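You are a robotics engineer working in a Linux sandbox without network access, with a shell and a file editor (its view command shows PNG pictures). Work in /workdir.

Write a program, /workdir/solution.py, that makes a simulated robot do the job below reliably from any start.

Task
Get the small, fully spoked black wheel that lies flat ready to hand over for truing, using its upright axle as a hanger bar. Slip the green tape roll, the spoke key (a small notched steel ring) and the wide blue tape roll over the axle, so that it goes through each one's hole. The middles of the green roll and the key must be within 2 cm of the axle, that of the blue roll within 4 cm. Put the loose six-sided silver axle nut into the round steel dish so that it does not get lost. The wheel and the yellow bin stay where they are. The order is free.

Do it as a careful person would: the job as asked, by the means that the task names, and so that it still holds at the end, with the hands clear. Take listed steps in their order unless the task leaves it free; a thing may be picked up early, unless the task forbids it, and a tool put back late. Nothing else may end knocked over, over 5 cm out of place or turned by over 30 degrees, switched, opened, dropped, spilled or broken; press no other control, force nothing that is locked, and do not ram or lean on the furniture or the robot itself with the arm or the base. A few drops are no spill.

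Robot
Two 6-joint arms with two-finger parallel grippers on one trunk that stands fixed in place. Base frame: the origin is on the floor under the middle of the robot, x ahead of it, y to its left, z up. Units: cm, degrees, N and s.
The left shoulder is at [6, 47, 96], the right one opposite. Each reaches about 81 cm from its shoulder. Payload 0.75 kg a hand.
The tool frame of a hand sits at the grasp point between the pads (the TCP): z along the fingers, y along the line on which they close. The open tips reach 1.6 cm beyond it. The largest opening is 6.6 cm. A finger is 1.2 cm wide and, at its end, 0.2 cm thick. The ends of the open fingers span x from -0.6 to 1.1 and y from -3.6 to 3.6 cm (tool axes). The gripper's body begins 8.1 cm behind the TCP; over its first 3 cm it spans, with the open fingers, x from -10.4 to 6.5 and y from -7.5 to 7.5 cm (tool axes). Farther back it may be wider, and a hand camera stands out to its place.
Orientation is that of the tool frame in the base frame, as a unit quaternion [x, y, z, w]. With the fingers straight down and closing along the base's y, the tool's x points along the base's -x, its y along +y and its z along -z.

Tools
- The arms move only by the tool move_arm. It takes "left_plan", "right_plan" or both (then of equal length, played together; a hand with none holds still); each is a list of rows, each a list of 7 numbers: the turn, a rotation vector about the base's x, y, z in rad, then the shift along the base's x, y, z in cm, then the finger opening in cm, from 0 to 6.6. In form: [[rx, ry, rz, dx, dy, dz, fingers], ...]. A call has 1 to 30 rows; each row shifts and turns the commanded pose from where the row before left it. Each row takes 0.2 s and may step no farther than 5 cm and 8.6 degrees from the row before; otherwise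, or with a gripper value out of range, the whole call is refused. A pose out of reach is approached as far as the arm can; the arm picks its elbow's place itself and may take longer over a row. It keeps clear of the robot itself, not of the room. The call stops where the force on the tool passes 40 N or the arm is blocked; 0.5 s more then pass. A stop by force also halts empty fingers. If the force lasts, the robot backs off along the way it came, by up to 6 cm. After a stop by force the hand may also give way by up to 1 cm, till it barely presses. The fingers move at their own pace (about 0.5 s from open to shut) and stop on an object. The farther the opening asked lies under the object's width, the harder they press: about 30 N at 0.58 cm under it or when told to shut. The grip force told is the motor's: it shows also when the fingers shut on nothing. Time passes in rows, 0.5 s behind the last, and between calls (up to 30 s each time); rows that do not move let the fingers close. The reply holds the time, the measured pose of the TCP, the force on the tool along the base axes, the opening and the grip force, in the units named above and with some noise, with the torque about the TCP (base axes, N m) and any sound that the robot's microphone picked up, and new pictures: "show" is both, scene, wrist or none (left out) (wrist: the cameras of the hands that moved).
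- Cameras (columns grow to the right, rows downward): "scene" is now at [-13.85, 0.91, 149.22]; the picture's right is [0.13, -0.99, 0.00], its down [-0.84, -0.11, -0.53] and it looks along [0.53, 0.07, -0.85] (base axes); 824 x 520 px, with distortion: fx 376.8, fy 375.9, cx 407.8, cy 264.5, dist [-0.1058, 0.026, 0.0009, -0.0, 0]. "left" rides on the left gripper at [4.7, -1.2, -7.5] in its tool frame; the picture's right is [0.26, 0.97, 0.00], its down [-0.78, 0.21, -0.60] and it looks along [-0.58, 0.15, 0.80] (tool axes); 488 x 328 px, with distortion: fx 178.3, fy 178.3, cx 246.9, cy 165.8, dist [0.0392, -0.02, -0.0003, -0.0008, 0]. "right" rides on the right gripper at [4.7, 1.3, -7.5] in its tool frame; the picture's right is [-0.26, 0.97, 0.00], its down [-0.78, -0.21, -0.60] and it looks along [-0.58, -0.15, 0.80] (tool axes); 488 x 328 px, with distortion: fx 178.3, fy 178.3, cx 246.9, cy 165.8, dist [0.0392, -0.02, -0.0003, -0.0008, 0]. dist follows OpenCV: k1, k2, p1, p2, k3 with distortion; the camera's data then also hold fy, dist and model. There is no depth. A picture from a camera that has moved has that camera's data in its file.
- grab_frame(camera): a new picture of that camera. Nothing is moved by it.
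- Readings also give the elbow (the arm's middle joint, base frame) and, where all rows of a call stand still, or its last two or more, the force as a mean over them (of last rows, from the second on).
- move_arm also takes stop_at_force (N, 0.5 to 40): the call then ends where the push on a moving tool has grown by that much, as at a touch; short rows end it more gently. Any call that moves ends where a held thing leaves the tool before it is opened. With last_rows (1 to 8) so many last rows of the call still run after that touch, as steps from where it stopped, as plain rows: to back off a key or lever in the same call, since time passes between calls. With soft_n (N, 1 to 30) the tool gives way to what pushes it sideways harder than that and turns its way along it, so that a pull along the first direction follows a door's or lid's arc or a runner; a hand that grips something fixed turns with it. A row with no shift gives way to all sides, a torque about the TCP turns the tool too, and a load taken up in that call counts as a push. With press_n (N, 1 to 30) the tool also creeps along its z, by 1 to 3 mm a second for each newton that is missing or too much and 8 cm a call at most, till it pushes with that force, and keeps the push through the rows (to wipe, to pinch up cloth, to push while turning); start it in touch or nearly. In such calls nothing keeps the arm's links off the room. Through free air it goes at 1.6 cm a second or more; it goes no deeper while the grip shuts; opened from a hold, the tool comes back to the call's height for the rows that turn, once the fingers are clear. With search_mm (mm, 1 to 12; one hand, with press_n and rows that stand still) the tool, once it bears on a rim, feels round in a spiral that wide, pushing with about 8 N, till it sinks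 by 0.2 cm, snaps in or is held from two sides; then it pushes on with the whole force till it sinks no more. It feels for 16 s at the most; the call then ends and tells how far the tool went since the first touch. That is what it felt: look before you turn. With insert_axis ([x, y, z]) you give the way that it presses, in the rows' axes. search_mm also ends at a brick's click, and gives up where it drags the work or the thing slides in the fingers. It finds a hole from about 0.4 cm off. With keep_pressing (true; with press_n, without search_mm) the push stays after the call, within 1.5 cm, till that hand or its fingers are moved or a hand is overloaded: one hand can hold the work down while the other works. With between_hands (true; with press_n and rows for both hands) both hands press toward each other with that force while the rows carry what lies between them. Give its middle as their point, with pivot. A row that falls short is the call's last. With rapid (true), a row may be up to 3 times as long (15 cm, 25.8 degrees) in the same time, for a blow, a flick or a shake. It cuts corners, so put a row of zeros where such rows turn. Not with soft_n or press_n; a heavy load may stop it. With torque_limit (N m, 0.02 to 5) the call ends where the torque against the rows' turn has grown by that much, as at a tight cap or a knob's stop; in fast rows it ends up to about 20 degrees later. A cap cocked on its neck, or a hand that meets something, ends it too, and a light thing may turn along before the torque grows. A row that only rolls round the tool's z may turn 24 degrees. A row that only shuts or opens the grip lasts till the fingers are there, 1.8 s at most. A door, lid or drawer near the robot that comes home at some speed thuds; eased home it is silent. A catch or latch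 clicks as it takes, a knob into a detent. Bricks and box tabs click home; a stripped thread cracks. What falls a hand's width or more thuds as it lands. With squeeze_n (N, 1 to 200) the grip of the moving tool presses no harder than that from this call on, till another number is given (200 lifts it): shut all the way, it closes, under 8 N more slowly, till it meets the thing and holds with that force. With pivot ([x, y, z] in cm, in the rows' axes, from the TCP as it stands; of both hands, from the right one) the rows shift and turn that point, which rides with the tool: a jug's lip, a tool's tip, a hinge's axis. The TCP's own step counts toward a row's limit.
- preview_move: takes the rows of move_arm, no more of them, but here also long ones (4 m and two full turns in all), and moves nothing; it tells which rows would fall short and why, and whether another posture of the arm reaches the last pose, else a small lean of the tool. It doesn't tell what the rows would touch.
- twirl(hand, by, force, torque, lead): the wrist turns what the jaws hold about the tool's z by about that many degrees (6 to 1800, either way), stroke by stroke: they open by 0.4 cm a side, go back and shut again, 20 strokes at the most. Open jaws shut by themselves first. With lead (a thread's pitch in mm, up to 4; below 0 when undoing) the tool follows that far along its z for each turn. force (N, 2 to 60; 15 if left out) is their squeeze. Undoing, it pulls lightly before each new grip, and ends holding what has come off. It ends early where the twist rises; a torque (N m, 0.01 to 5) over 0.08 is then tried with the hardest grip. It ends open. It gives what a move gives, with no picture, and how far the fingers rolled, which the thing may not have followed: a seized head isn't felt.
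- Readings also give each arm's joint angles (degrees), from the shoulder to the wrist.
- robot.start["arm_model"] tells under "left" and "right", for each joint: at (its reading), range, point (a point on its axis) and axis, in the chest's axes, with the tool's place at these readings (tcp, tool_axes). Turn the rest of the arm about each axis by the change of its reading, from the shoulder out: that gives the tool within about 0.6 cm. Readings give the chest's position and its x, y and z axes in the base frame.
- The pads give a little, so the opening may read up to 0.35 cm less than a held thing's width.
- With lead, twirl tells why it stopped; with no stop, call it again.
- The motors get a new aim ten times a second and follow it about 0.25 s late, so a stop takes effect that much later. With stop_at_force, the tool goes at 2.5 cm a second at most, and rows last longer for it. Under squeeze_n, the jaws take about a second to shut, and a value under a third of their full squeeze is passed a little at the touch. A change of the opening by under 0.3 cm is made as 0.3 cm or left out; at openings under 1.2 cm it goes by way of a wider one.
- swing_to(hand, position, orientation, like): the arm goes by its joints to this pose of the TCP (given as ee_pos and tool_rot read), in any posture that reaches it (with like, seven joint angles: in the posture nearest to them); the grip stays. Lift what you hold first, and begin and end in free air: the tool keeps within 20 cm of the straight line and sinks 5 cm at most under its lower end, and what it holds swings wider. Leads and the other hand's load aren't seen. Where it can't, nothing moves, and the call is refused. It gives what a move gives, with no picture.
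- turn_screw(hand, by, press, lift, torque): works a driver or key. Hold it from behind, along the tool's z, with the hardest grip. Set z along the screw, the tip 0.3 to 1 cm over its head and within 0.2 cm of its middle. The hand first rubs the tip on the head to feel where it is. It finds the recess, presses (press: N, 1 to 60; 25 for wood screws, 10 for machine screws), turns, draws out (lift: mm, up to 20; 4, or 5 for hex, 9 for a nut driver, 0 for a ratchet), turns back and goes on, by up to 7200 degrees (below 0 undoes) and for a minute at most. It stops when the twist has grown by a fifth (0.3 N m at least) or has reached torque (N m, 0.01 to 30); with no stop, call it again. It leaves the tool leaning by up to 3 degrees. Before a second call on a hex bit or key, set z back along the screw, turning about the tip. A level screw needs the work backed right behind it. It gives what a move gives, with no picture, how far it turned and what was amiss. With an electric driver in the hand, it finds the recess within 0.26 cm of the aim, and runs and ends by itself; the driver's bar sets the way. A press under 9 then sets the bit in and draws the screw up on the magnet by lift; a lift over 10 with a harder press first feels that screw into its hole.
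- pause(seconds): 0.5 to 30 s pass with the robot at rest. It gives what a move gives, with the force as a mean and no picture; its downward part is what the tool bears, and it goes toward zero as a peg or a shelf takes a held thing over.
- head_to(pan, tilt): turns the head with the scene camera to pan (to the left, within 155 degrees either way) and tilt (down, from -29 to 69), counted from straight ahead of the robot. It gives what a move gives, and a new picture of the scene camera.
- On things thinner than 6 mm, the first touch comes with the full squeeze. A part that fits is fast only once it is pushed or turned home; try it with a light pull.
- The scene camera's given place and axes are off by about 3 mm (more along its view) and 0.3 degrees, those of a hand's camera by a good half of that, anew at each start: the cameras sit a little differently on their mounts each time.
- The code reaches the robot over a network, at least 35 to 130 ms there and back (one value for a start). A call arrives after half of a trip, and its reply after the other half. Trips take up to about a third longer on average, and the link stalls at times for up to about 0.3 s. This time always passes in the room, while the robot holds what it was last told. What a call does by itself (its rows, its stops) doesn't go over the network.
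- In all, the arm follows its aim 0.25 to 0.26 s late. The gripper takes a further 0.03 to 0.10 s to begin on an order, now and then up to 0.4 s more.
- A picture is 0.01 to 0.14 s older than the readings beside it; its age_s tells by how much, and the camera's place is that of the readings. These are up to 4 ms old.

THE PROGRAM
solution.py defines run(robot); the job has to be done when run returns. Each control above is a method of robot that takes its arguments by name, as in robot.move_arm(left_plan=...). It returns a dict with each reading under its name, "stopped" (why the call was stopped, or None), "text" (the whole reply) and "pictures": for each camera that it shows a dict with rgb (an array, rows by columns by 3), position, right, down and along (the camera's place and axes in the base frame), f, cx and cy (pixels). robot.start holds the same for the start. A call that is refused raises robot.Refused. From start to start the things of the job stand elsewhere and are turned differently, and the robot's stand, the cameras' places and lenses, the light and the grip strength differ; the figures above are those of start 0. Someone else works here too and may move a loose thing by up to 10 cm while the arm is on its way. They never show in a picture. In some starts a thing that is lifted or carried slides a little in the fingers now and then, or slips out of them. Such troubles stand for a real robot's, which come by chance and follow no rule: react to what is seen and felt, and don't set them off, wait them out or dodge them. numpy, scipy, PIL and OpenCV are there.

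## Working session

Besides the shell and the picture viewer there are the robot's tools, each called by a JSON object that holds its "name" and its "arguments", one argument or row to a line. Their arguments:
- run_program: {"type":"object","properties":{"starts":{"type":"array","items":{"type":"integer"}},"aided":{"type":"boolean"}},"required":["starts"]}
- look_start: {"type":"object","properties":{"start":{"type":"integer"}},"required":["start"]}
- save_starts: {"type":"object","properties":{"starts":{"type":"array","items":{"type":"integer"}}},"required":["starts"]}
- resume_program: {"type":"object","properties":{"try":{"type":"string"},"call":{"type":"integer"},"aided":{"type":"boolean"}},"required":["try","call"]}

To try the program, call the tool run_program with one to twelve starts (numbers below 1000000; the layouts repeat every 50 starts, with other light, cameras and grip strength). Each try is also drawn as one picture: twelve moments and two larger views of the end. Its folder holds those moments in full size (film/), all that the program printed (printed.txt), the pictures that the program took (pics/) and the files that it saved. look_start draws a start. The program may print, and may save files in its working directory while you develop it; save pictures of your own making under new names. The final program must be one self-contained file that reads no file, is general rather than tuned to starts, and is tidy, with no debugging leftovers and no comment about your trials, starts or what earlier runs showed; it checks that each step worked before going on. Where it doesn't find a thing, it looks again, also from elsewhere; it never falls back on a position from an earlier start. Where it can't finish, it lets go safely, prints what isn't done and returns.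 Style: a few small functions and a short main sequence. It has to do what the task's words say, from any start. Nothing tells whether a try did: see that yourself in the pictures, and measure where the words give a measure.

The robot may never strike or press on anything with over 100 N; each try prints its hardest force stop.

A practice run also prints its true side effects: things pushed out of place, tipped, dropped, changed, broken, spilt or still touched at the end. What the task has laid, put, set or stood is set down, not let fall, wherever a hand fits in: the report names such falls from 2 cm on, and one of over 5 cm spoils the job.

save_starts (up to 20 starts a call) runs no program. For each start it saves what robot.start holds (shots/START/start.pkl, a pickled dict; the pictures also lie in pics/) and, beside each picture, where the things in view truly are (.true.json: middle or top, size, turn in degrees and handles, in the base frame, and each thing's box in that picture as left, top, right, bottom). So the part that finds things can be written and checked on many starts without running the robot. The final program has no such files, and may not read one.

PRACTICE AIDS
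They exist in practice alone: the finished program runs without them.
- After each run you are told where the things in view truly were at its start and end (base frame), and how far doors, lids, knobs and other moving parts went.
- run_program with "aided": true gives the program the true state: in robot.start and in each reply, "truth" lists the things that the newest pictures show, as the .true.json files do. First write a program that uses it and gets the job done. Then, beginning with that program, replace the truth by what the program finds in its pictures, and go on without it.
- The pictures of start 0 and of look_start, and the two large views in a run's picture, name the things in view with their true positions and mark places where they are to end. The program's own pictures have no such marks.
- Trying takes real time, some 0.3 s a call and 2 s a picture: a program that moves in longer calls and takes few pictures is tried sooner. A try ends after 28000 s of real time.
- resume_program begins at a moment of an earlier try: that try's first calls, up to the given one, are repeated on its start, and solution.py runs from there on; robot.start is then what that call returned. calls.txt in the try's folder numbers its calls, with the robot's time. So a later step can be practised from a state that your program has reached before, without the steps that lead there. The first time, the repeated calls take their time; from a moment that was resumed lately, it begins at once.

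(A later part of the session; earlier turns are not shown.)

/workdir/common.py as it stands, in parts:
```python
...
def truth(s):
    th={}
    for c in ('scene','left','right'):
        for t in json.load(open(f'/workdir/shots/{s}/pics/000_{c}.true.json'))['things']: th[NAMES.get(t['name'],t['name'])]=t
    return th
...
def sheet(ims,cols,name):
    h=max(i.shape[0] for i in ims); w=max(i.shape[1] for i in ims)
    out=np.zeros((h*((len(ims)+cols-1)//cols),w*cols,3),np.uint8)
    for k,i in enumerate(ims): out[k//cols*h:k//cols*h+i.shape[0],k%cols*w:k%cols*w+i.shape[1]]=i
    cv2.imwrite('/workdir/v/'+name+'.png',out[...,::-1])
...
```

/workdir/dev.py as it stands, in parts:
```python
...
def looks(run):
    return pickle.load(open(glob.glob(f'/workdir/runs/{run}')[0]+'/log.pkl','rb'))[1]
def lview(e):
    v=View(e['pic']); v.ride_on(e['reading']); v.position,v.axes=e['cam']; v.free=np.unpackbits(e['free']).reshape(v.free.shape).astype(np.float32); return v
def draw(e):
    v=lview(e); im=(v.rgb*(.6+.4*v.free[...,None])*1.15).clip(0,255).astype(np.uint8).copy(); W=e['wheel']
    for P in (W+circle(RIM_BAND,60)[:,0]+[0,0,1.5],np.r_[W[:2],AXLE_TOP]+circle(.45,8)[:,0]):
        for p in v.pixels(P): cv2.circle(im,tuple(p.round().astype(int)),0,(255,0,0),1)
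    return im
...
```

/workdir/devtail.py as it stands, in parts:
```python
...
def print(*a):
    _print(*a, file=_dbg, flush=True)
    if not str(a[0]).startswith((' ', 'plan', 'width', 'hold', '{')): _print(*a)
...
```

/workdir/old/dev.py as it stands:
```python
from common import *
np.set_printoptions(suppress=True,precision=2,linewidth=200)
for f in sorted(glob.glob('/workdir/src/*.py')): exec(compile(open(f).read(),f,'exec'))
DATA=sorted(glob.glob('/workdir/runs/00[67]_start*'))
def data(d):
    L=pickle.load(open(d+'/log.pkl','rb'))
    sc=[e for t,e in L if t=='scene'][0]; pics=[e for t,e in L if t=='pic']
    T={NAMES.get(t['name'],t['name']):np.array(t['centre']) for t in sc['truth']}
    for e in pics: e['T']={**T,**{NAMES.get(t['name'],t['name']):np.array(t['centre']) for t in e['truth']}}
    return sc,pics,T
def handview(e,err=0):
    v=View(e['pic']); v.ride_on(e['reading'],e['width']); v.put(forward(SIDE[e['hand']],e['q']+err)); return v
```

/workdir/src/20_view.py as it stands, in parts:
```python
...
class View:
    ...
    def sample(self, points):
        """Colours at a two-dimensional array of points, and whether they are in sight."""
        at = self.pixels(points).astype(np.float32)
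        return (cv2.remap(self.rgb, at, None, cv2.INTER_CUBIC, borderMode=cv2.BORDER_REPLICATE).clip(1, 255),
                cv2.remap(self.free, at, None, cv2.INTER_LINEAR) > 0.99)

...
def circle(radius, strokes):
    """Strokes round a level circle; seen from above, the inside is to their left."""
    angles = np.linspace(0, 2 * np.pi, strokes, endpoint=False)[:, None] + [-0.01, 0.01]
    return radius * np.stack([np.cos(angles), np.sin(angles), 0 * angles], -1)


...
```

```bash
cd /workdir && for s in 24 36; do echo == $s; grep -A1000 -m1 " l t=" runs/012_start$s/dbg.txt | cut -c1-200 | head -44; done; python3 - <<'E'
import cv2,numpy as np
a=[cv2.resize(cv2.imread(f'/workdir/shots/{s}/pics/000_scene.png')[90:290,180:560],None,fx=2,fy=2,interpolation=cv2.INTER_CUBIC) for s in (24,36)]
cv2.imwrite('/workdir/v/b.png',np.hstack(a))
E
```

```text
== 24
  look 27 l t=173 tcp-W [-3.74 37.99 96.3 ] w 6.61 F 6 ledge (78, 73, 1.24, 0.02) rim None {'dish': [-2.6, 26.1, 82.2]}
       true W [45. -5.] {'nut': ([5.7, 12.5, 78.4], 0), 'dish': ([-2.2, 26.2, 80.1], 0)}
  look 28 l t=179 tcp-W [ -2.64  10.38 105.97] w 6.61 F 13 ledge (15, 15, 0.22, 0.03) rim 75 {'nut': [5.6, 12.2, 78.9]}
       true W [45. -5.] {'nut': ([5.7, 12.5, 78.4], 0), 'dish': ([-2.2, 26.2, 80.1], 0)}
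  look 29 l t=185 tcp-W [-2.08 29.99 89.94] w 6.61 F 6 ledge (42, 38, 0.34, 0.03) rim None {'dish': [-2.5, 25.9, 82.2]}
       true W [45. -5.] {'nut': ([5.7, 12.5, 78.4], 0), 'dish': ([-2.2, 26.2, 80.1], 0)}
plan axle nut (np.int64(-80), 45, 0) -0.71 [-2.08 11.82  0.3 ]
  look 30 l t=190 tcp-W [ 3.21 24.95 85.88] w 6.61 F 5 ledge (14, 10, 0.07, 0.05) rim None {'nut': [5.6, 12.3, 78.9], 'dish': [-2.7, 26.0, 82.2]}
       true W [45. -5.] {'nut': ([5.7, 12.5, 78.4], 0), 'dish': ([-2.2, 26.2, 80.1], 0)}
  look 31 l t=193 tcp-W [ 3.45 24.96 81.  ] w 3.38 F 11 ledge (4, 0, 0) rim None {'dish': [-1.9, 26.6, 82.2]}
       true W [45. -5.] {'nut': ([5.7, 12.5, 78.4], 0), 'dish': ([-2.2, 26.2, 80.1], 0)}
  look 32 l t=199 tcp-W [ 5.1  16.79 80.2 ] w 3.38 F 12 ledge (0, 0, 0) rim None {'nut': [5.6, 12.3, 78.9], 'dish': [-1.3, 18.5, 82.2]}
       true W [45. -5.] {'nut': ([5.7, 12.5, 78.4], 0), 'dish': ([-0.8, 18.9, 81.2], 16)}
  look 33 l t=203 tcp-W [ 6.03 13.53 80.04] w 3.46 F 23 ledge (0, 0, 0) rim None {'dish': [-0.4, 15.4, 82.2]}
       true W [45. -5.] {'nut': ([6.0, 12.2, 78.4], 0), 'dish': ([0.1, 15.7, 81.4], 20)}
again: the axle nut is not where it was
  look 34 l t=212 tcp-W [-3.04 37.91 96.7 ] w 3.42 F 13 ledge (48, 47, 0.11, 0.03) rim None {'nut': [5.9, 12.1, 78.9], 'dish': [-1.8, 22.3, 82.2]}
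       true W [45. -5.] {'nut': ([6.0, 12.2, 78.4], 0), 'dish': ([-1.5, 22.7, 80.1], 0)}
plan axle nut (np.int64(-85), 41, 0) -0.71 [-1.05 11.95  0.3 ]
  look 35 l t=217 tcp-W [ 4.81 24.95 85.66] w 6.61 F 5 ledge (15, 12, 0.1, 0.09) rim None {'nut': [5.8, 12.1, 78.9], 'dish': [-1.6, 22.4, 82.2]}
       true W [45. -5.] {'nut': ([6.0, 12.2, 78.4], 0), 'dish': ([-1.5, 22.7, 80.1], 0)}
  look 36 l t=220 tcp-W [ 4.7  24.96 80.94] w 3.38 F 6 ledge (1, 0, 0) rim None {'dish': [-2.2, 22.8, 82.2]}
       true W [45. -5.] {'nut': ([6.0, 12.2, 78.4], 0), 'dish': ([-1.5, 22.7, 80.1], 0)}
  look 37 l t=226 tcp-W [ 6.13 17.26 80.13] w 3.53 F 23 ledge (1, 0, 0) rim None {'nut': [5.8, 12.1, 78.9], 'dish': [0.1, 20.0, 82.2]}
       true W [45. -5.] {'nut': ([6.0, 12.2, 78.4], 0), 'dish': ([0.7, 20.3, 81.3], 19)}
  look 38 l t=230 tcp-W [ 6.44 13.38 80.15] w 3.5 F 22 ledge (0, 0, 0) rim None {'dish': [0.4, 16.3, 82.2]}
       true W [45. -5.] {'nut': ([6.1, 12.1, 78.4], 0), 'dish': ([0.9, 16.3, 81.3], 19)}
again: the axle nut is not where it was
  look 39 l t=239 tcp-W [-3.03 38.09 97.07] w 3.38 F 12 ledge (52, 49, 0.07, 0.03) rim None {'nut': [6.0, 11.9, 78.9], 'dish': [-0.6, 21.2, 82.2]}
       true W [45. -5.] {'nut': ([6.1, 12.1, 78.4], 0), 'dish': ([-0.2, 21.4, 80.1], 0)}
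plan axle nut (np.int64(-75), 43, 0) -0.74 [-3.36 12.56  0.3 ]
  look 40 l t=245 tcp-W [ 2.46 25.46 85.53] w 6.61 F 5 ledge (16, 13, 0.08, 0.04) rim None {'nut': [5.9, 11.9, 78.9], 'dish': [-0.4, 21.0, 82.2]}
       true W [45. -5.] {'nut': ([6.1, 12.1, 78.4], 0), 'dish': ([-0.2, 21.4, 80.1], 0)}
  look 41 l t=248 tcp-W [ 2.25 25.17 81.2 ] w 3.38 F 9 ledge (2, 0, 0) rim None {'dish': [-2.7, 17.5, 82.2]}
       true W [45. -5.] {'nut': ([6.1, 12.1, 78.4], 0), 'dish': ([0.1, 22.1, 81.2], 16)}
  look 42 l t=254 tcp-W [ 5.63 16.89 80.75] w 3.31 F 28 ledge (0, 0, 0) rim None {'dish': [-0.7, 19.0, 82.2]}
       true W [45. -5.] {'nut': ([6.1, 12.1, 78.4], 0), 'dish': ([2.3, 19.2, 81.2], 17)}
again: the axle nut is not where it was
  look 43 l t=263 tcp-W [-3.23 37.99 96.87] w 3.38 F 12 ledge (49, 47, 0.03, 0.03) rim None {'dish': [3.2, 22.2, 82.2]}
       true W [45.  -4.9] {'nut': ([6.1, 12.0, 78.4], 0), 'dish': ([3.7, 22.4, 80.1], 0)}
  look 44 l t=269 tcp-W [ -2.96   9.75 105.71] w 3.38 F 18 ledge (6, 6, 0.11, 0.03) rim 62 {}
       true W [45.  -4.9] {'nut': ([6.1, 12.0, 78.4], 0), 'dish': ([3.7, 22.4, 80.1], 0)}
  look 45 l t=275 tcp-W [-2.13 30.15 89.64] w 3.38 F 6 ledge (30, 27, 0.05, 0.04) rim None {'dish': [3.4, 21.8, 82.2]}
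       true W [45.  -4.9] {'nut': ([6.1, 12.0, 78.4], 0), 'dish': ([3.7, 22.4, 80.1], 0)}
== 36
  look 28 l t=172 tcp-W [-3.26 37.95 96.87] w 6.61 F 6 ledge (80, 74, 1.33, 0.02) rim None {'dish': [-0.6, 26.8, 82.2], 'nut': [-1.1, 16.1, 78.9]}
       true W [45.  0.] {'nut': ([-1.0, 16.1, 78.4], 0), 'dish': ([-0.2, 26.7, 80.1], 0)}
  look 29 l t=178 tcp-W [ -2.96   9.77 105.94] w 6.61 F 14 ledge (14, 14, 0.14, 0.02) rim 75 {'nut': [-1.1, 15.8, 78.9]}
       true W [45.  0.] {'nut': ([-1.0, 16.1, 78.4], 0), 'dish': ([-0.2, 26.7, 80.1], 0)}
  look 30 l t=183 tcp-W [-2.12 30.04 90.34] w 6.61 F 6 ledge (40, 38, 0.35, 0.03) rim None {'dish': [-0.6, 26.5, 82.2], 'nut': [-1.2, 15.9, 78.9]}
       true W [45.  0.] {'nut': ([-1.0, 16.1, 78.4], 0), 'dish': ([-0.2, 26.7, 80.1], 0)}
plan axle nut (np.int64(-80), 37, 0) -0.74 [-1.39  7.88  0.3 ]
  look 31 l t=188 tcp-W [-2.79 24.45 86.02] w 6.61 F 6 ledge (17, 17, 0.06, 0.04) rim None {'dish': [-0.5, 26.3, 82.2], 'nut': [-1.2, 15.8, 78.9]}
       true W [45.  0.] {'nut': ([-1.0, 16.1, 78.4], 0), 'dish': ([-0.2, 26.7, 80.1], 0)}
  look 32 l t=191 tcp-W [-2.78 24.41 81.09] w 3.38 F 5 ledge (9, 9, 0.07, 0.04) rim None {'dish': [-0.9, 27.0, 82.2], 'nut': [-1.2, 15.9, 78.9]}
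       true W [45.  0.] {'nut': ([-1.0, 16.1, 78.4], 0), 'dish': ([-0.2, 26.7, 80.1], 0)}
  look 33 l t=195 tcp-W [-1.14 21.   80.3 ] w 3.38 F 20 ledge (6, 6, 0.06, 0.04) rim None {'dish': [-1.0, 26.0, 82.2], 'nut': [-1.2, 15.9, 78.9]}
       true W [45.  0.] {'nut': ([-1.0, 16.1, 78.4], 0), 'dish': ([-0.8, 25.2, 81.5], 22)}
  look 34 l t=199 tcp-W [-0.48 17.19 80.26] w 3.38 F 24 ledge (1, 0, 0) rim None {'dish': [-0.7, 22.2, 82.2]}
       true W [45.  0.] {'nut': ([-0.9, 14.7, 78.4], 0), 'dish': ([-0.5, 21.5, 81.5], 22)}
again: the axle nut is not where it was
  look 35 l t=207 tcp-W [-3.11 37.9  96.88] w 3.38 F 14 ledge (49, 48, 0.05, 0.04) rim None {'dish': [-1.1, 23.7, 82.2]}
       true W [45.   0.1] {'nut': ([-0.9, 14.6, 78.4], 0), 'dish': ([-0.7, 23.9, 80.1], 0)}
  look 36 l t=214 tcp-W [ -3.04   9.95 105.87] w 3.38 F 9 ledge (6, 6, 0.08, 0.03) rim 63 {}
       true W [45.   0.1] {'nut': ([-0.9, 14.6, 78.4], 0), 'dish': ([-0.7, 23.9, 80.1], 0)}
  look 37 l t=219 tcp-W [-1.97 30.06 89.83] w 3.38 F 7 ledge (27, 27, 0.06, 0.03) rim None {'dish': [-1.0, 23.6, 82.2]}
       true W [45.   0.1] {'nut': ([-0.9, 14.6, 78.4], 0), 'dish': ([-0.7, 23.9, 80.1], 0)}
  look 38 l t=224 tcp-W [ 0.15 51.96 94.99] w 3.38 F 13 ledge (99, 94, 0.06, 0.04) rim None {'dish': [-0.6, 24.0, 82.2]}
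       true W [45.   0.1] {'nut': ([-0.9, 14.6, 78.4], 0), 'dish': ([-0.7, 23.9, 80.1], 0)}
  look 39 l t=230 tcp-W [ 3.91 27.93 86.83] w 3.38 F 6 ledge (19, 14, 0.12, 0.07) rim None {'dish': [-1.0, 23.6, 82.2]}
       true W [45.   0.1] {'nut': ([-0.9, 14.6, 78.4], 0), 'dish': ([-0.7, 23.9, 80.1], 0)}
  look 40 l t=233 tcp-W [-9.97 25.17 86.76] w 3.38 F 15 ledge (14, 13, 0.18, 0.08) rim None {'dish': [-0.9, 23.5, 82.2]}
       true W [45.   0.1] {'nut': ([-0.9, 14.6, 78.4], 0), 'dish': ([-0.7, 23.9, 80.1], 0)}
  look 41 l t=238 tcp-W [ 4.15 41.8  89.98] w 3.38 F 12 ledge (50, 46, 0.06, 0.05) rim None {'dish': [-0.8, 23.7, 82.2]}
       true W [45.   0.1] {'nut': ([-0.9, 14.6, 78.4], 0), 'dish': ([-0.7, 23.9, 80.1], 0)}
  look 42 l t=241 tcp-W [-8.06 43.98 90.17] w 3.38 F 14 ledge (67, 65, 0.12, 0.04) rim None {}
       true W [45.   0.1] {'nut': ([-0.9, 14.6, 78.4], 0), 'dish': ([-0.7, 23.9, 80.1], 0)}
  look 43 l t=245 tcp-W [ 2.93 64.17 92.98] w 3.38 F 16 ledge (110, 108, 0.08, 0.03) rim None {}
       true W [45.   0.1] {'nut': ([-0.9, 14.6, 78.4], 0), 'dish': ([-0.7, 23.9, 80.1], 0)}
  look 44 l t=248 tcp-W [-8.19 59.95 92.64] w 3.38 F 15 ledge (102, 101, 0.06, 0.03) rim None {}
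       true W [45.   0.1] {'nut': ([-0.9, 14.6, 78.4], 0), 'dish': ([-0.7, 23.9, 80.1], 0)}
again: the axle nut is not in sight
  look 45 l t=253 tcp-W [-3.1  37.95 97.21] w 3.38 F 12 ledge (51, 49, 0.1, 0.03) rim None {'dish': [-1.1, 23.6, 82.2]}
       true W [45.   0.1] {'nut': ([-0.9, 14.6, 78.4], 0), 'dish': ([-0.7, 23.9, 80.1], 0)}
  look 46 l t=259 tcp-W [ -3.04   9.88 105.8 ] w 3.38 F 14 ledge (6, 6, 0.15, 0.06) rim 62 {}
       true W [45.   0.1] {'nut': ([-0.9, 14.6, 78.4], 0), 'dish': ([-0.7, 23.9, 80.1], 0)}
  look 47 l t=264 tcp-W [-1.88 29.98 90.05] w 3.38 F 6 ledge (27, 26, 0.07, 0.03) rim None {'dish': [-1.0, 23.5, 82.2]}
       true W [45.   0.1] {'nut': ([-0.9, 14.6, 78.4], 0), 'dish': ([-0.7, 23.9, 80.1], 0)}
  look 48 l t=269 tcp-W [-0.01 51.96 94.87] w 3.38 F 13 ledge (103, 96, 0.09, 0.03) rim None {'dish': [-0.7, 24.0, 82.2]}
```

View /workdir/v/b.png

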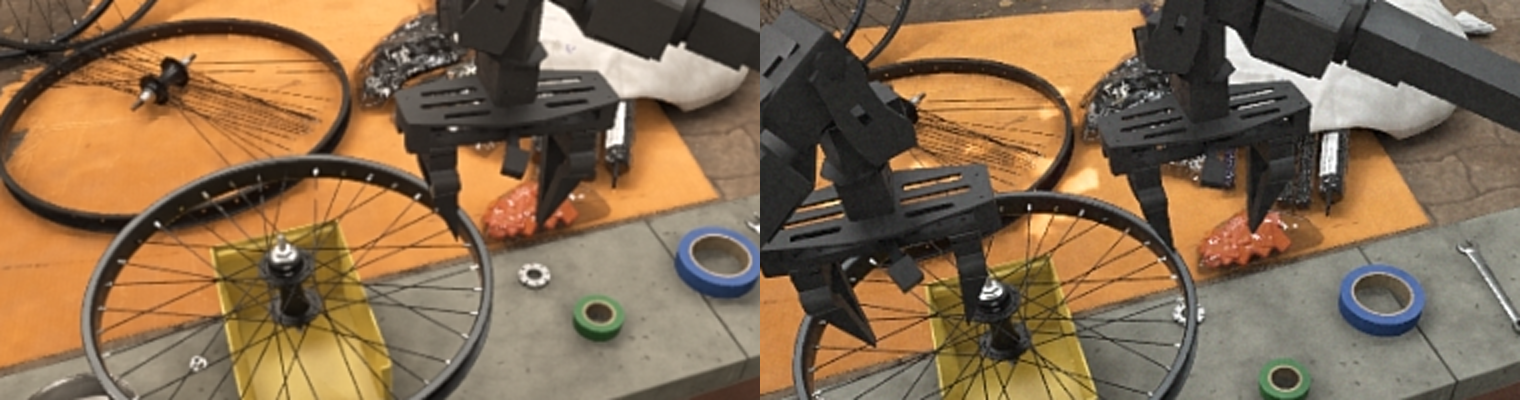

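```bash
cd /workdir; cat > t_lay.py <<'E'
from dev import *
im=np.full((2*400,1500,3),255,np.uint8)
def px(p,row): return int(750-p[1]*9),int(200+400*row-p[0]*9)
for row in (0,1):
    cv2.circle(im,px((0,0),row),int(21*9),(0,0,0)); cv2.rectangle(im,px((11.75,7.5),row),px((-11.75,-7.5),row),(200,200,0)); cv2.rectangle(im,px((12,83),row),px((-14.8,-83),row),(128,128,128))
for s in range(40):
    T=truth(s); W=np.array(T['wheel']['centre'])
    for n,c,row in (('nut',(255,0,0),0),('dish',(0,0,0),1),('key',(128,0,128),0),('green',(0,160,0),0),('blue',(0,0,255),1)):
        if n in T: cv2.putText(im,str(s),np.add(px(np.array(T[n]['centre'])-W,row),(-6,4)),0,.4,c)
sheet([im],1,'a')
E
python3 t_lay.py
```

```text
(no output)
```

View /workdir/v/a.png

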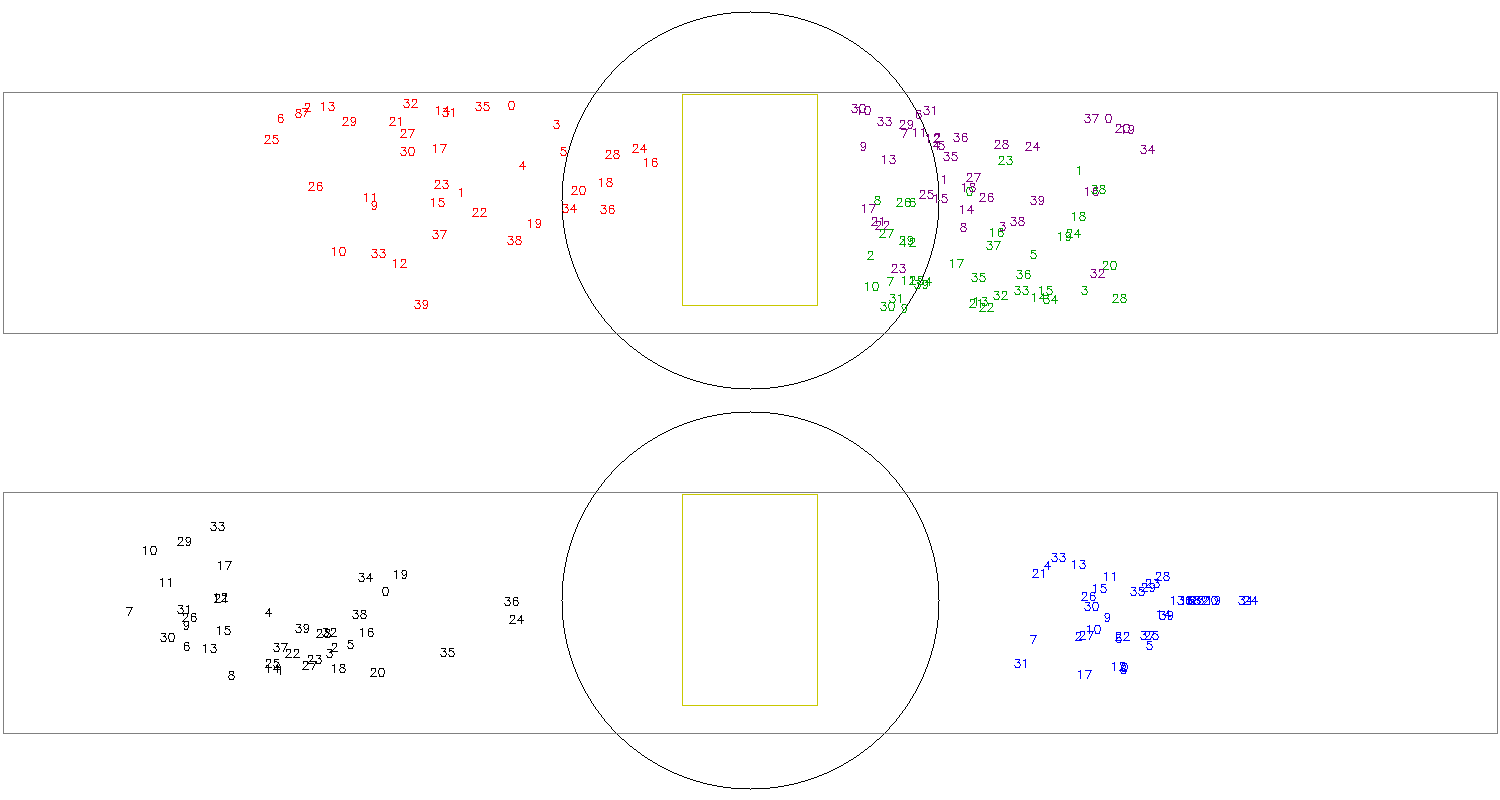

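```bash
cd /workdir && for s in 17 28; do echo == $s; grep -m1 -A26 "^width" runs/012_start$s/dbg.txt | cut -c1-200 ; done; python3 - <<'E'
from dev import *
ims=[]
for r in ('012_start17','012_start28'):
    L=looks(r); k=[i for i,e in enumerate(L) if e['held'] and e['held'][0][0]=='b']
    ims+=[draw(L[i]) for i in (k[0],k[-1])]
for r,i in (('012_start24',27),('012_start36',28)):
    e=looks(r)[i]; ims.append(draw(e))
sheet(ims,3,'a')
E
```

```text
== 17
width 1.98 [ 0.03 -0.03 -0.01]
  look 9 r t=60 tcp-W [  4.56  -1.68 104.61] w 1.87 F 22 ledge (0, 0, 0) rim 12 {'green': [-8.5, -21.3, 79.9]}
       held est [  0.12  -0.1  103.85]
       true W [40. -5.] {'green': ([-7.1, -22.7, 78.9], 0), 'key': ([-0.9, -12.9, 78.4], 0), 'blue': ([1.5, -1.1, 103.2], 7)}
hold 0.83 (array([-0.06, -0.01,  0.29]), array([-0.06, -0.12,  0.99]))
again: the wheel's rim is not in sight
  look 10 r t=62 tcp-W [  5.22  -2.04 105.3 ] w 1.87 F 10 ledge (0, 0, 0) rim 15 {'green': [-7.8, -21.7, 79.9]}
       held est [  0.89  -0.19 104.25]
       true W [40. -5.] {'green': ([-7.1, -22.7, 78.9], 0), 'key': ([-0.9, -12.9, 78.4], 0), 'blue': ([1.5, -1.1, 103.9], 7)}
hold 0.84 (array([ 0.03, -0.01, -0.03]), array([-0.06, -0.12,  0.99]))
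  look 11 r t=65 tcp-W [  4.29  -1.7  103.41] w 1.87 F 22 ledge (0, 0, 0) rim 18 {'key': [-1.6, -12.1, 78.9], 'green': [-7.7, -21.9, 79.9]}
       held est [ -0.06   0.16 102.44]
       true W [40. -5.] {'green': ([-7.1, -22.7, 78.9], 0), 'key': ([-0.9, -12.9, 78.4], 0), 'blue': ([0.4, -0.7, 102.0], 8)}
hold 0.84 (array([-0.03,  0.03, -0.03]), array([-0.05, -0.13,  0.99]))
hold at rest [ 0.08 -0.1  -0.01]
  look 12 r t=73 tcp-W [ 4.6  -1.92 98.27] w 1.85 F 14 ledge (0, 0, 0) rim 16 {'key': [-1.3, -12.2, 78.9], 'green': [-7.5, -22.0, 79.9]}
       held est [ 0.28 -0.08 97.33]
       true W [40. -5.] {'green': ([-7.1, -22.7, 78.9], 0), 'key': ([-0.9, -12.9, 78.4], 0), 'blue': ([0.6, -0.7, 97.3], 8)}
  look 13 r t=81 tcp-W [  0.07  -0.73 105.83] w 6.6 F 19 ledge (0, 0, 0) rim 51 {'key': [-1.2, -12.9, 78.9], 'green': [-7.5, -22.7, 79.9]}
       true W [40. -5.] {'green': ([-7.1, -22.7, 78.9], 0), 'key': ([-0.9, -12.9, 78.4], 0), 'blue': ([0.6, -0.7, 96.9], 3)}
hold: hangs blue tape roll [ 0.45 -0.71  5.35] 0.93
plan green tape roll (np.int64(85), 37, 0) 2.73 [-0.35 -3.98  0.2 ]
  look 14 r t=87 tcp-W [ -7.29 -27.19  85.99] w 6.6 F 7 ledge (13, 8, 0.47, 0.1) rim None {'green': [-6.9, -22.8, 79.9]}
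       true W [40. -5.] {'green': ([-7.1, -22.7, 78.9], 0), 'key': ([-0.9, -12.9, 78.4], 0), 'blue': ([0.6, -0.7, 96.9], 3)}
  look 15 r t=90 tcp-W [ -7.11 -27.33  81.73] w 6.6 F 6 ledge (4, 0, 0) rim None {'green': [-6.8, -22.8, 80.0]}
       true W [40. -5.] {'green': ([-7.1, -22.7, 78.9], 0), 'key': ([-0.9, -12.9, 78.4], 0), 'blue': ([0.6, -0.7, 96.9], 3)}
  look 16 r t=93 tcp-W [ -7.04 -27.36  80.31] w 6.6 F 7 ledge (7, 6, 0.13, 0.05) rim None {'green': [-6.8, -22.8, 80.0]}
== 28
width 1.96 [ 0.02 -0.01 -0.01]
  look 7 r t=50 tcp-W [ -4.6    0.51 104.79] w 1.92 F 17 ledge (0, 0, 0) rim 35 {}
       held est [ -0.03  -0.31 103.98]
       true W [ 45. -10.] {'green': ([-10.9, -40.8, 78.9], 0), 'key': ([6.2, -27.7, 78.4], 0), 'blue': ([-0.2, -0.3, 104.0], 0)}
hold 0.92 (array([-0.32, -0.07, -0.18]), array([ 0.01, -0.  ,  1.  ]))
  look 8 r t=52 tcp-W [ -4.41   1.1  103.38] w 1.92 F 7 ledge (0, 0, 0) rim 29 {}
       held est [ -0.02  -0.07 102.53]
       true W [ 45. -10.] {'green': ([-10.9, -40.8, 78.9], 0), 'key': ([6.2, -27.7, 78.4], 0), 'blue': ([-0.1, 0.3, 102.6], 0)}
hold 0.94 (array([-0.02, -0.01,  0.  ]), array([ 0.01, -0.  ,  1.  ]))
hold at rest [-0.16  0.02 -0.08]
  look 9 r t=58 tcp-W [-4.52  1.18 98.31] w 1.92 F 5 ledge (0, 0, 0) rim 21 {}
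       held est [-0.15  0.02 97.41]
       true W [ 45. -10.] {'green': ([-10.9, -40.8, 78.9], 0), 'key': ([6.2, -27.7, 78.4], 0), 'blue': ([-0.3, 0.4, 97.4], 1)}
  look 10 r t=66 tcp-W [  0.09   0.15 106.17] w 6.59 F 14 ledge (0, 0, 0) rim 64 {}
       true W [ 45. -10.] {'green': ([-10.9, -40.8, 78.9], 0), 'key': ([6.2, -27.7, 78.4], 0), 'blue': ([-0.6, 0.5, 96.9], 2)}
hold: hangs blue tape roll [-0.39  0.26  5.35] 0.91
plan green tape roll (np.int64(60), 37, 0) 3.67 [-2.   -3.46  0.2 ]
  look 11 r t=74 tcp-W [-12.69 -45.12  85.95] w 6.59 F 7 ledge (31, 29, 0.07, 0.06) rim None {'green': [-10.5, -41.0, 79.9]}
       true W [ 45. -10.] {'green': ([-10.9, -40.8, 78.9], 0), 'key': ([6.2, -27.7, 78.4], 0), 'blue': ([-0.6, 0.5, 96.9], 2)}
  look 12 r t=77 tcp-W [-12.67 -45.11  81.65] w 6.59 F 7 ledge (13, 12, 0.05, 0.04) rim None {'green': [-10.5, -41.1, 79.9]}
       true W [ 45. -10.] {'green': ([-10.9, -40.8, 78.9], 0), 'key': ([6.2, -27.7, 78.4], 0), 'blue': ([-0.6, 0.5, 96.9], 2)}
  look 13 r t=80 tcp-W [-12.77 -44.96  80.07] w 6.59 F 5 ledge (8, 6, 0.12, 0.13) rim None {'green': [-10.6, -41.1, 79.9]}
       true W [ 45. -10.] {'green': ([-10.9, -40.8, 78.9], 0), 'key': ([6.2, -27.7, 78.4], 0), 'blue': ([-0.6, 0.5, 96.9], 2)}
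  look 14 r t=84 tcp-W [-10.7  -41.53  80.07] w 6.59 F 12 ledge (17, 15, 0.05, 0.05) rim None {'green': [-10.5, -41.0, 79.9]}
       true W [ 45. -10.] {'green': ([-10.9, -40.8, 78.9], 0), 'key': ([6.2, -27.7, 78.4], 0), 'blue': ([-0.6, 0.5, 96.9], 2)}
width 6.03 [ 0.08  0.04 -0.04]
  look 15 r t=96 tcp-W [ -0.31  -0.21 104.34] w 6.03 F 19 ledge (0, 0, 0) rim 53 {}
```

View /workdir/v/a.png

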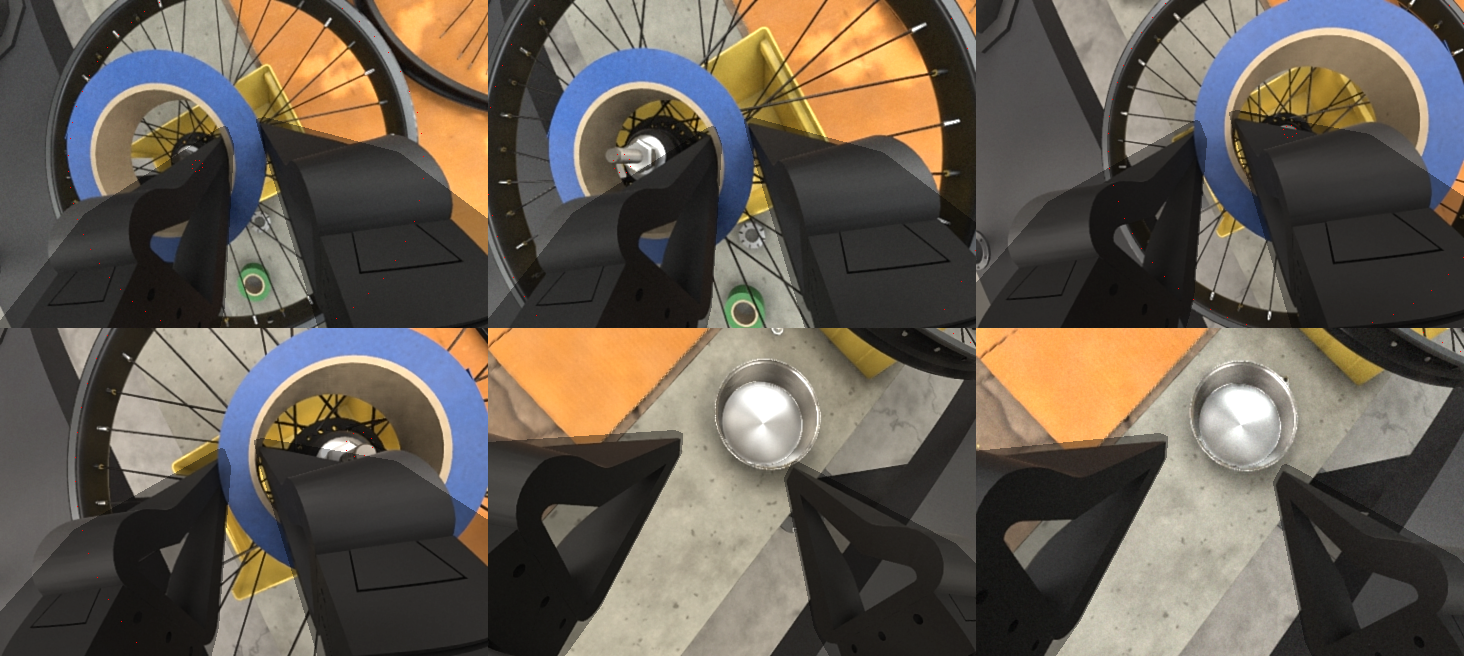

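```bash
cd /workdir && head -22 runs/012_start17/dbg.txt | grep -v true | cut -c1-200; cat > t_rim.py <<'E'
from dev import *
rows=[]
for r in ('012_start17','012_start28','011_start0','012_start10'):
    L=looks(r)
    if r=='012_start17':
        for e in L[:14]: print(e['error'],e['q'])
    for i,e in enumerate(L):
        v=lview(e); W=e['wheel']
        if np.linalg.norm((v.position-W)[:2])<15 and e['hand']=='right' and (not e['held'] or e['held'][0][0]=='s'):
            a=np.radians(np.arange(0,360,.5)); R=np.arange(17,23,.05)
            P=W+np.stack([np.outer(R,np.cos(a)),np.outer(R,np.sin(a)),0*np.outer(R,a)],-1)
            rgb,seen=v.sample(P); im=(rgb*(.4+.6*seen[...,None])*1.5).clip(0,255).astype(np.uint8)
            cv2.putText(im,f'{r} {i} {v.position-W}',(4,12),0,.4,(255,0,0))
            for rr in (18,19,20,21,22): im[int((rr-17)/.05),::8]=(255,0,0)
            rows.append(im)
sheet(rows[::2][:14],2,'a')
E
python3 t_rim.py
```

```text
  look 0 r t=14 tcp-W [ -3.67 -36.67  96.64] w 6.6 F 5 ledge (64, 59, 1.24, 0.03) rim None {'key': [-1.2, -12.7, 78.9], 'blue': [-8.4, -36.5, 80.5], 'green': [-7.3, -22.4, 79.9]}
  look 1 r t=20 tcp-W [ -2.51 -10.27 106.44] w 6.6 F 13 ledge (1, 0, 0) rim 30 {'blue': [-8.7, -35.2, 80.5], 'key': [-1.6, -11.2, 78.9]}
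  look 2 r t=25 tcp-W [ -2.15 -29.82  89.99] w 6.6 F 8 ledge (32, 26, 0.25, 0.06) rim None {'key': [-1.0, -12.6, 78.9], 'blue': [-8.3, -36.6, 80.5], 'green': [-7.1, -22.4, 79.9]}
plan blue tape roll (np.int64(60), 37, -4.65) 3.71 [0.  0.  2.8]
  look 3 r t=30 tcp-W [ -4.84 -38.68  86.25] w 6.6 F 8 ledge (52, 48, 0.32, 0.04) rim None {'blue': [-8.6, -36.3, 80.5], 'green': [-7.4, -22.1, 79.9]}
  look 4 r t=33 tcp-W [ -4.68 -38.87  84.45] w 4.0 F 8 ledge (37, 34, 0.06, 0.04) rim None {'blue': [-8.0, -41.3, 80.5], 'green': [-7.4, -22.0, 79.9]}
again: the blue tape roll is not where it was
plan blue tape roll (np.int64(60), 37, -4.65) 2.84 [0.  0.  2.8]
  look 5 r t=37 tcp-W [ -4.54 -43.88  85.97] w 6.6 F 10 ledge (61, 57, 0.11, 0.04) rim None {'blue': [-8.1, -41.2, 80.5], 'green': [-7.6, -21.9, 79.9]}
  look 6 r t=39 tcp-W [ -4.54 -43.77  84.27] w 4.0 F 7 ledge (48, 43, 0.05, 0.04) rim None {'blue': [-8.1, -41.2, 80.5], 'green': [-7.6, -21.9, 79.9]}
  look 7 r t=42 tcp-W [ -4.57 -43.71  82.75] w 4.0 F 6 ledge (39, 34, 0.04, 0.04) rim None {'blue': [-8.1, -41.2, 80.5]}
  look 8 r t=44 tcp-W [ -4.22 -43.95  82.88] w 4.0 F 9 ledge (41, 37, 0.06, 0.04) rim None {'blue': [-8.2, -41.2, 80.5]}
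width 1.98 [ 0.03 -0.03 -0.01]
[ 2.69  0.62 -0.06 -0.88 -0.51  0.12 -0.05 -0.12  0.    0.05 -0.17 -0.1   0.    0.  ] [-15.49 -13.58 131.77  46.17  59.98  81.02]
[ 2.6   0.08 -0.15 -1.18 -0.33  0.45 -0.38  0.29  0.3  -0.1  -0.21 -0.21 -0.49 -0.09] [ 37.38  -6.99 107.16  21.49  41.54 148.9 ]
[ 2.47  0.3  -0.69 -1.5   0.1   0.79 -0.43  0.37  0.54 -0.13 -0.11 -0.22 -0.35 -0.23] [ -2.52   0.85 132.85  55.87  49.87  66.52]
[ 1.87 -0.15 -0.23 -1.56  0.62  0.66 -0.61  0.32  0.77 -0.11 -0.08 -0.39 -0.14 -0.66] [-19.92   0.25 142.64  58.46  44.19  57.34]
[ 1.73 -0.12 -0.27 -1.47  0.72  0.53 -0.6   0.29  0.84 -0.09 -0.1  -0.39 -0.15 -0.71] [-20.05   4.12 143.06  62.26  41.67  51.77]
[ 1.33 -0.01 -0.48 -1.43  1.03  0.25 -0.6   0.21  0.98 -0.04 -0.16 -0.41 -0.12 -0.8 ] [-29.93   4.72 137.3   52.6   49.63  53.22]
[ 1.23 -0.03 -0.5  -1.41  1.09  0.18 -0.6   0.2   1.01 -0.03 -0.16 -0.41 -0.12 -0.83] [-29.63   8.1  137.61  54.68  47.62  50.1 ]
[ 1.21 -0.03 -0.51 -1.37  1.11  0.13 -0.59  0.18  1.04 -0.03 -0.16 -0.41 -0.12 -0.84] [-29.54  11.13 137.95  57.    45.8   46.48]
[ 1.17  0.01 -0.51 -1.36  1.1   0.08 -0.59  0.18  1.05 -0.03 -0.17 -0.41 -0.12 -0.85] [-29.5   11.09 137.34  56.86  45.64  47.14]
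[ 1.17  0.01 -0.51 -1.36  1.1   0.08 -0.59  0.18  1.05 -0.03 -0.17 -0.41 -0.12 -0.85] [ 36.82  19.56  74.03  26.34  57.76 135.43]
[ 0.99 -0.06 -0.46 -1.53  1.11  0.06 -0.65  0.19  1.08 -0.03 -0.16 -0.43 -0.61 -0.66] [ 36.87  19.4   72.97  25.92  58.75 135.94]
[ 0.95 -0.06 -0.43 -1.55  1.09  0.05 -0.64  0.19  1.07 -0.03 -0.16 -0.43 -0.67 -0.57] [ 37.91  18.74  77.6   27.02  55.   134.84]
[ 0.91  0.11 -0.31 -1.63  1.02 -0.03 -0.63  0.17  1.04 -0.03 -0.15 -0.42 -0.75 -0.49] [ 37.6   20.57  84.46  30.66  47.19 129.52]
[ 0.52  0.08 -0.04 -1.49  1.29 -0.43 -0.69  0.19  1.04 -0.02 -0.2  -0.46 -0.95 -0.16] [ 48.85   9.01  87.64   7.05  42.43 171.96]
```

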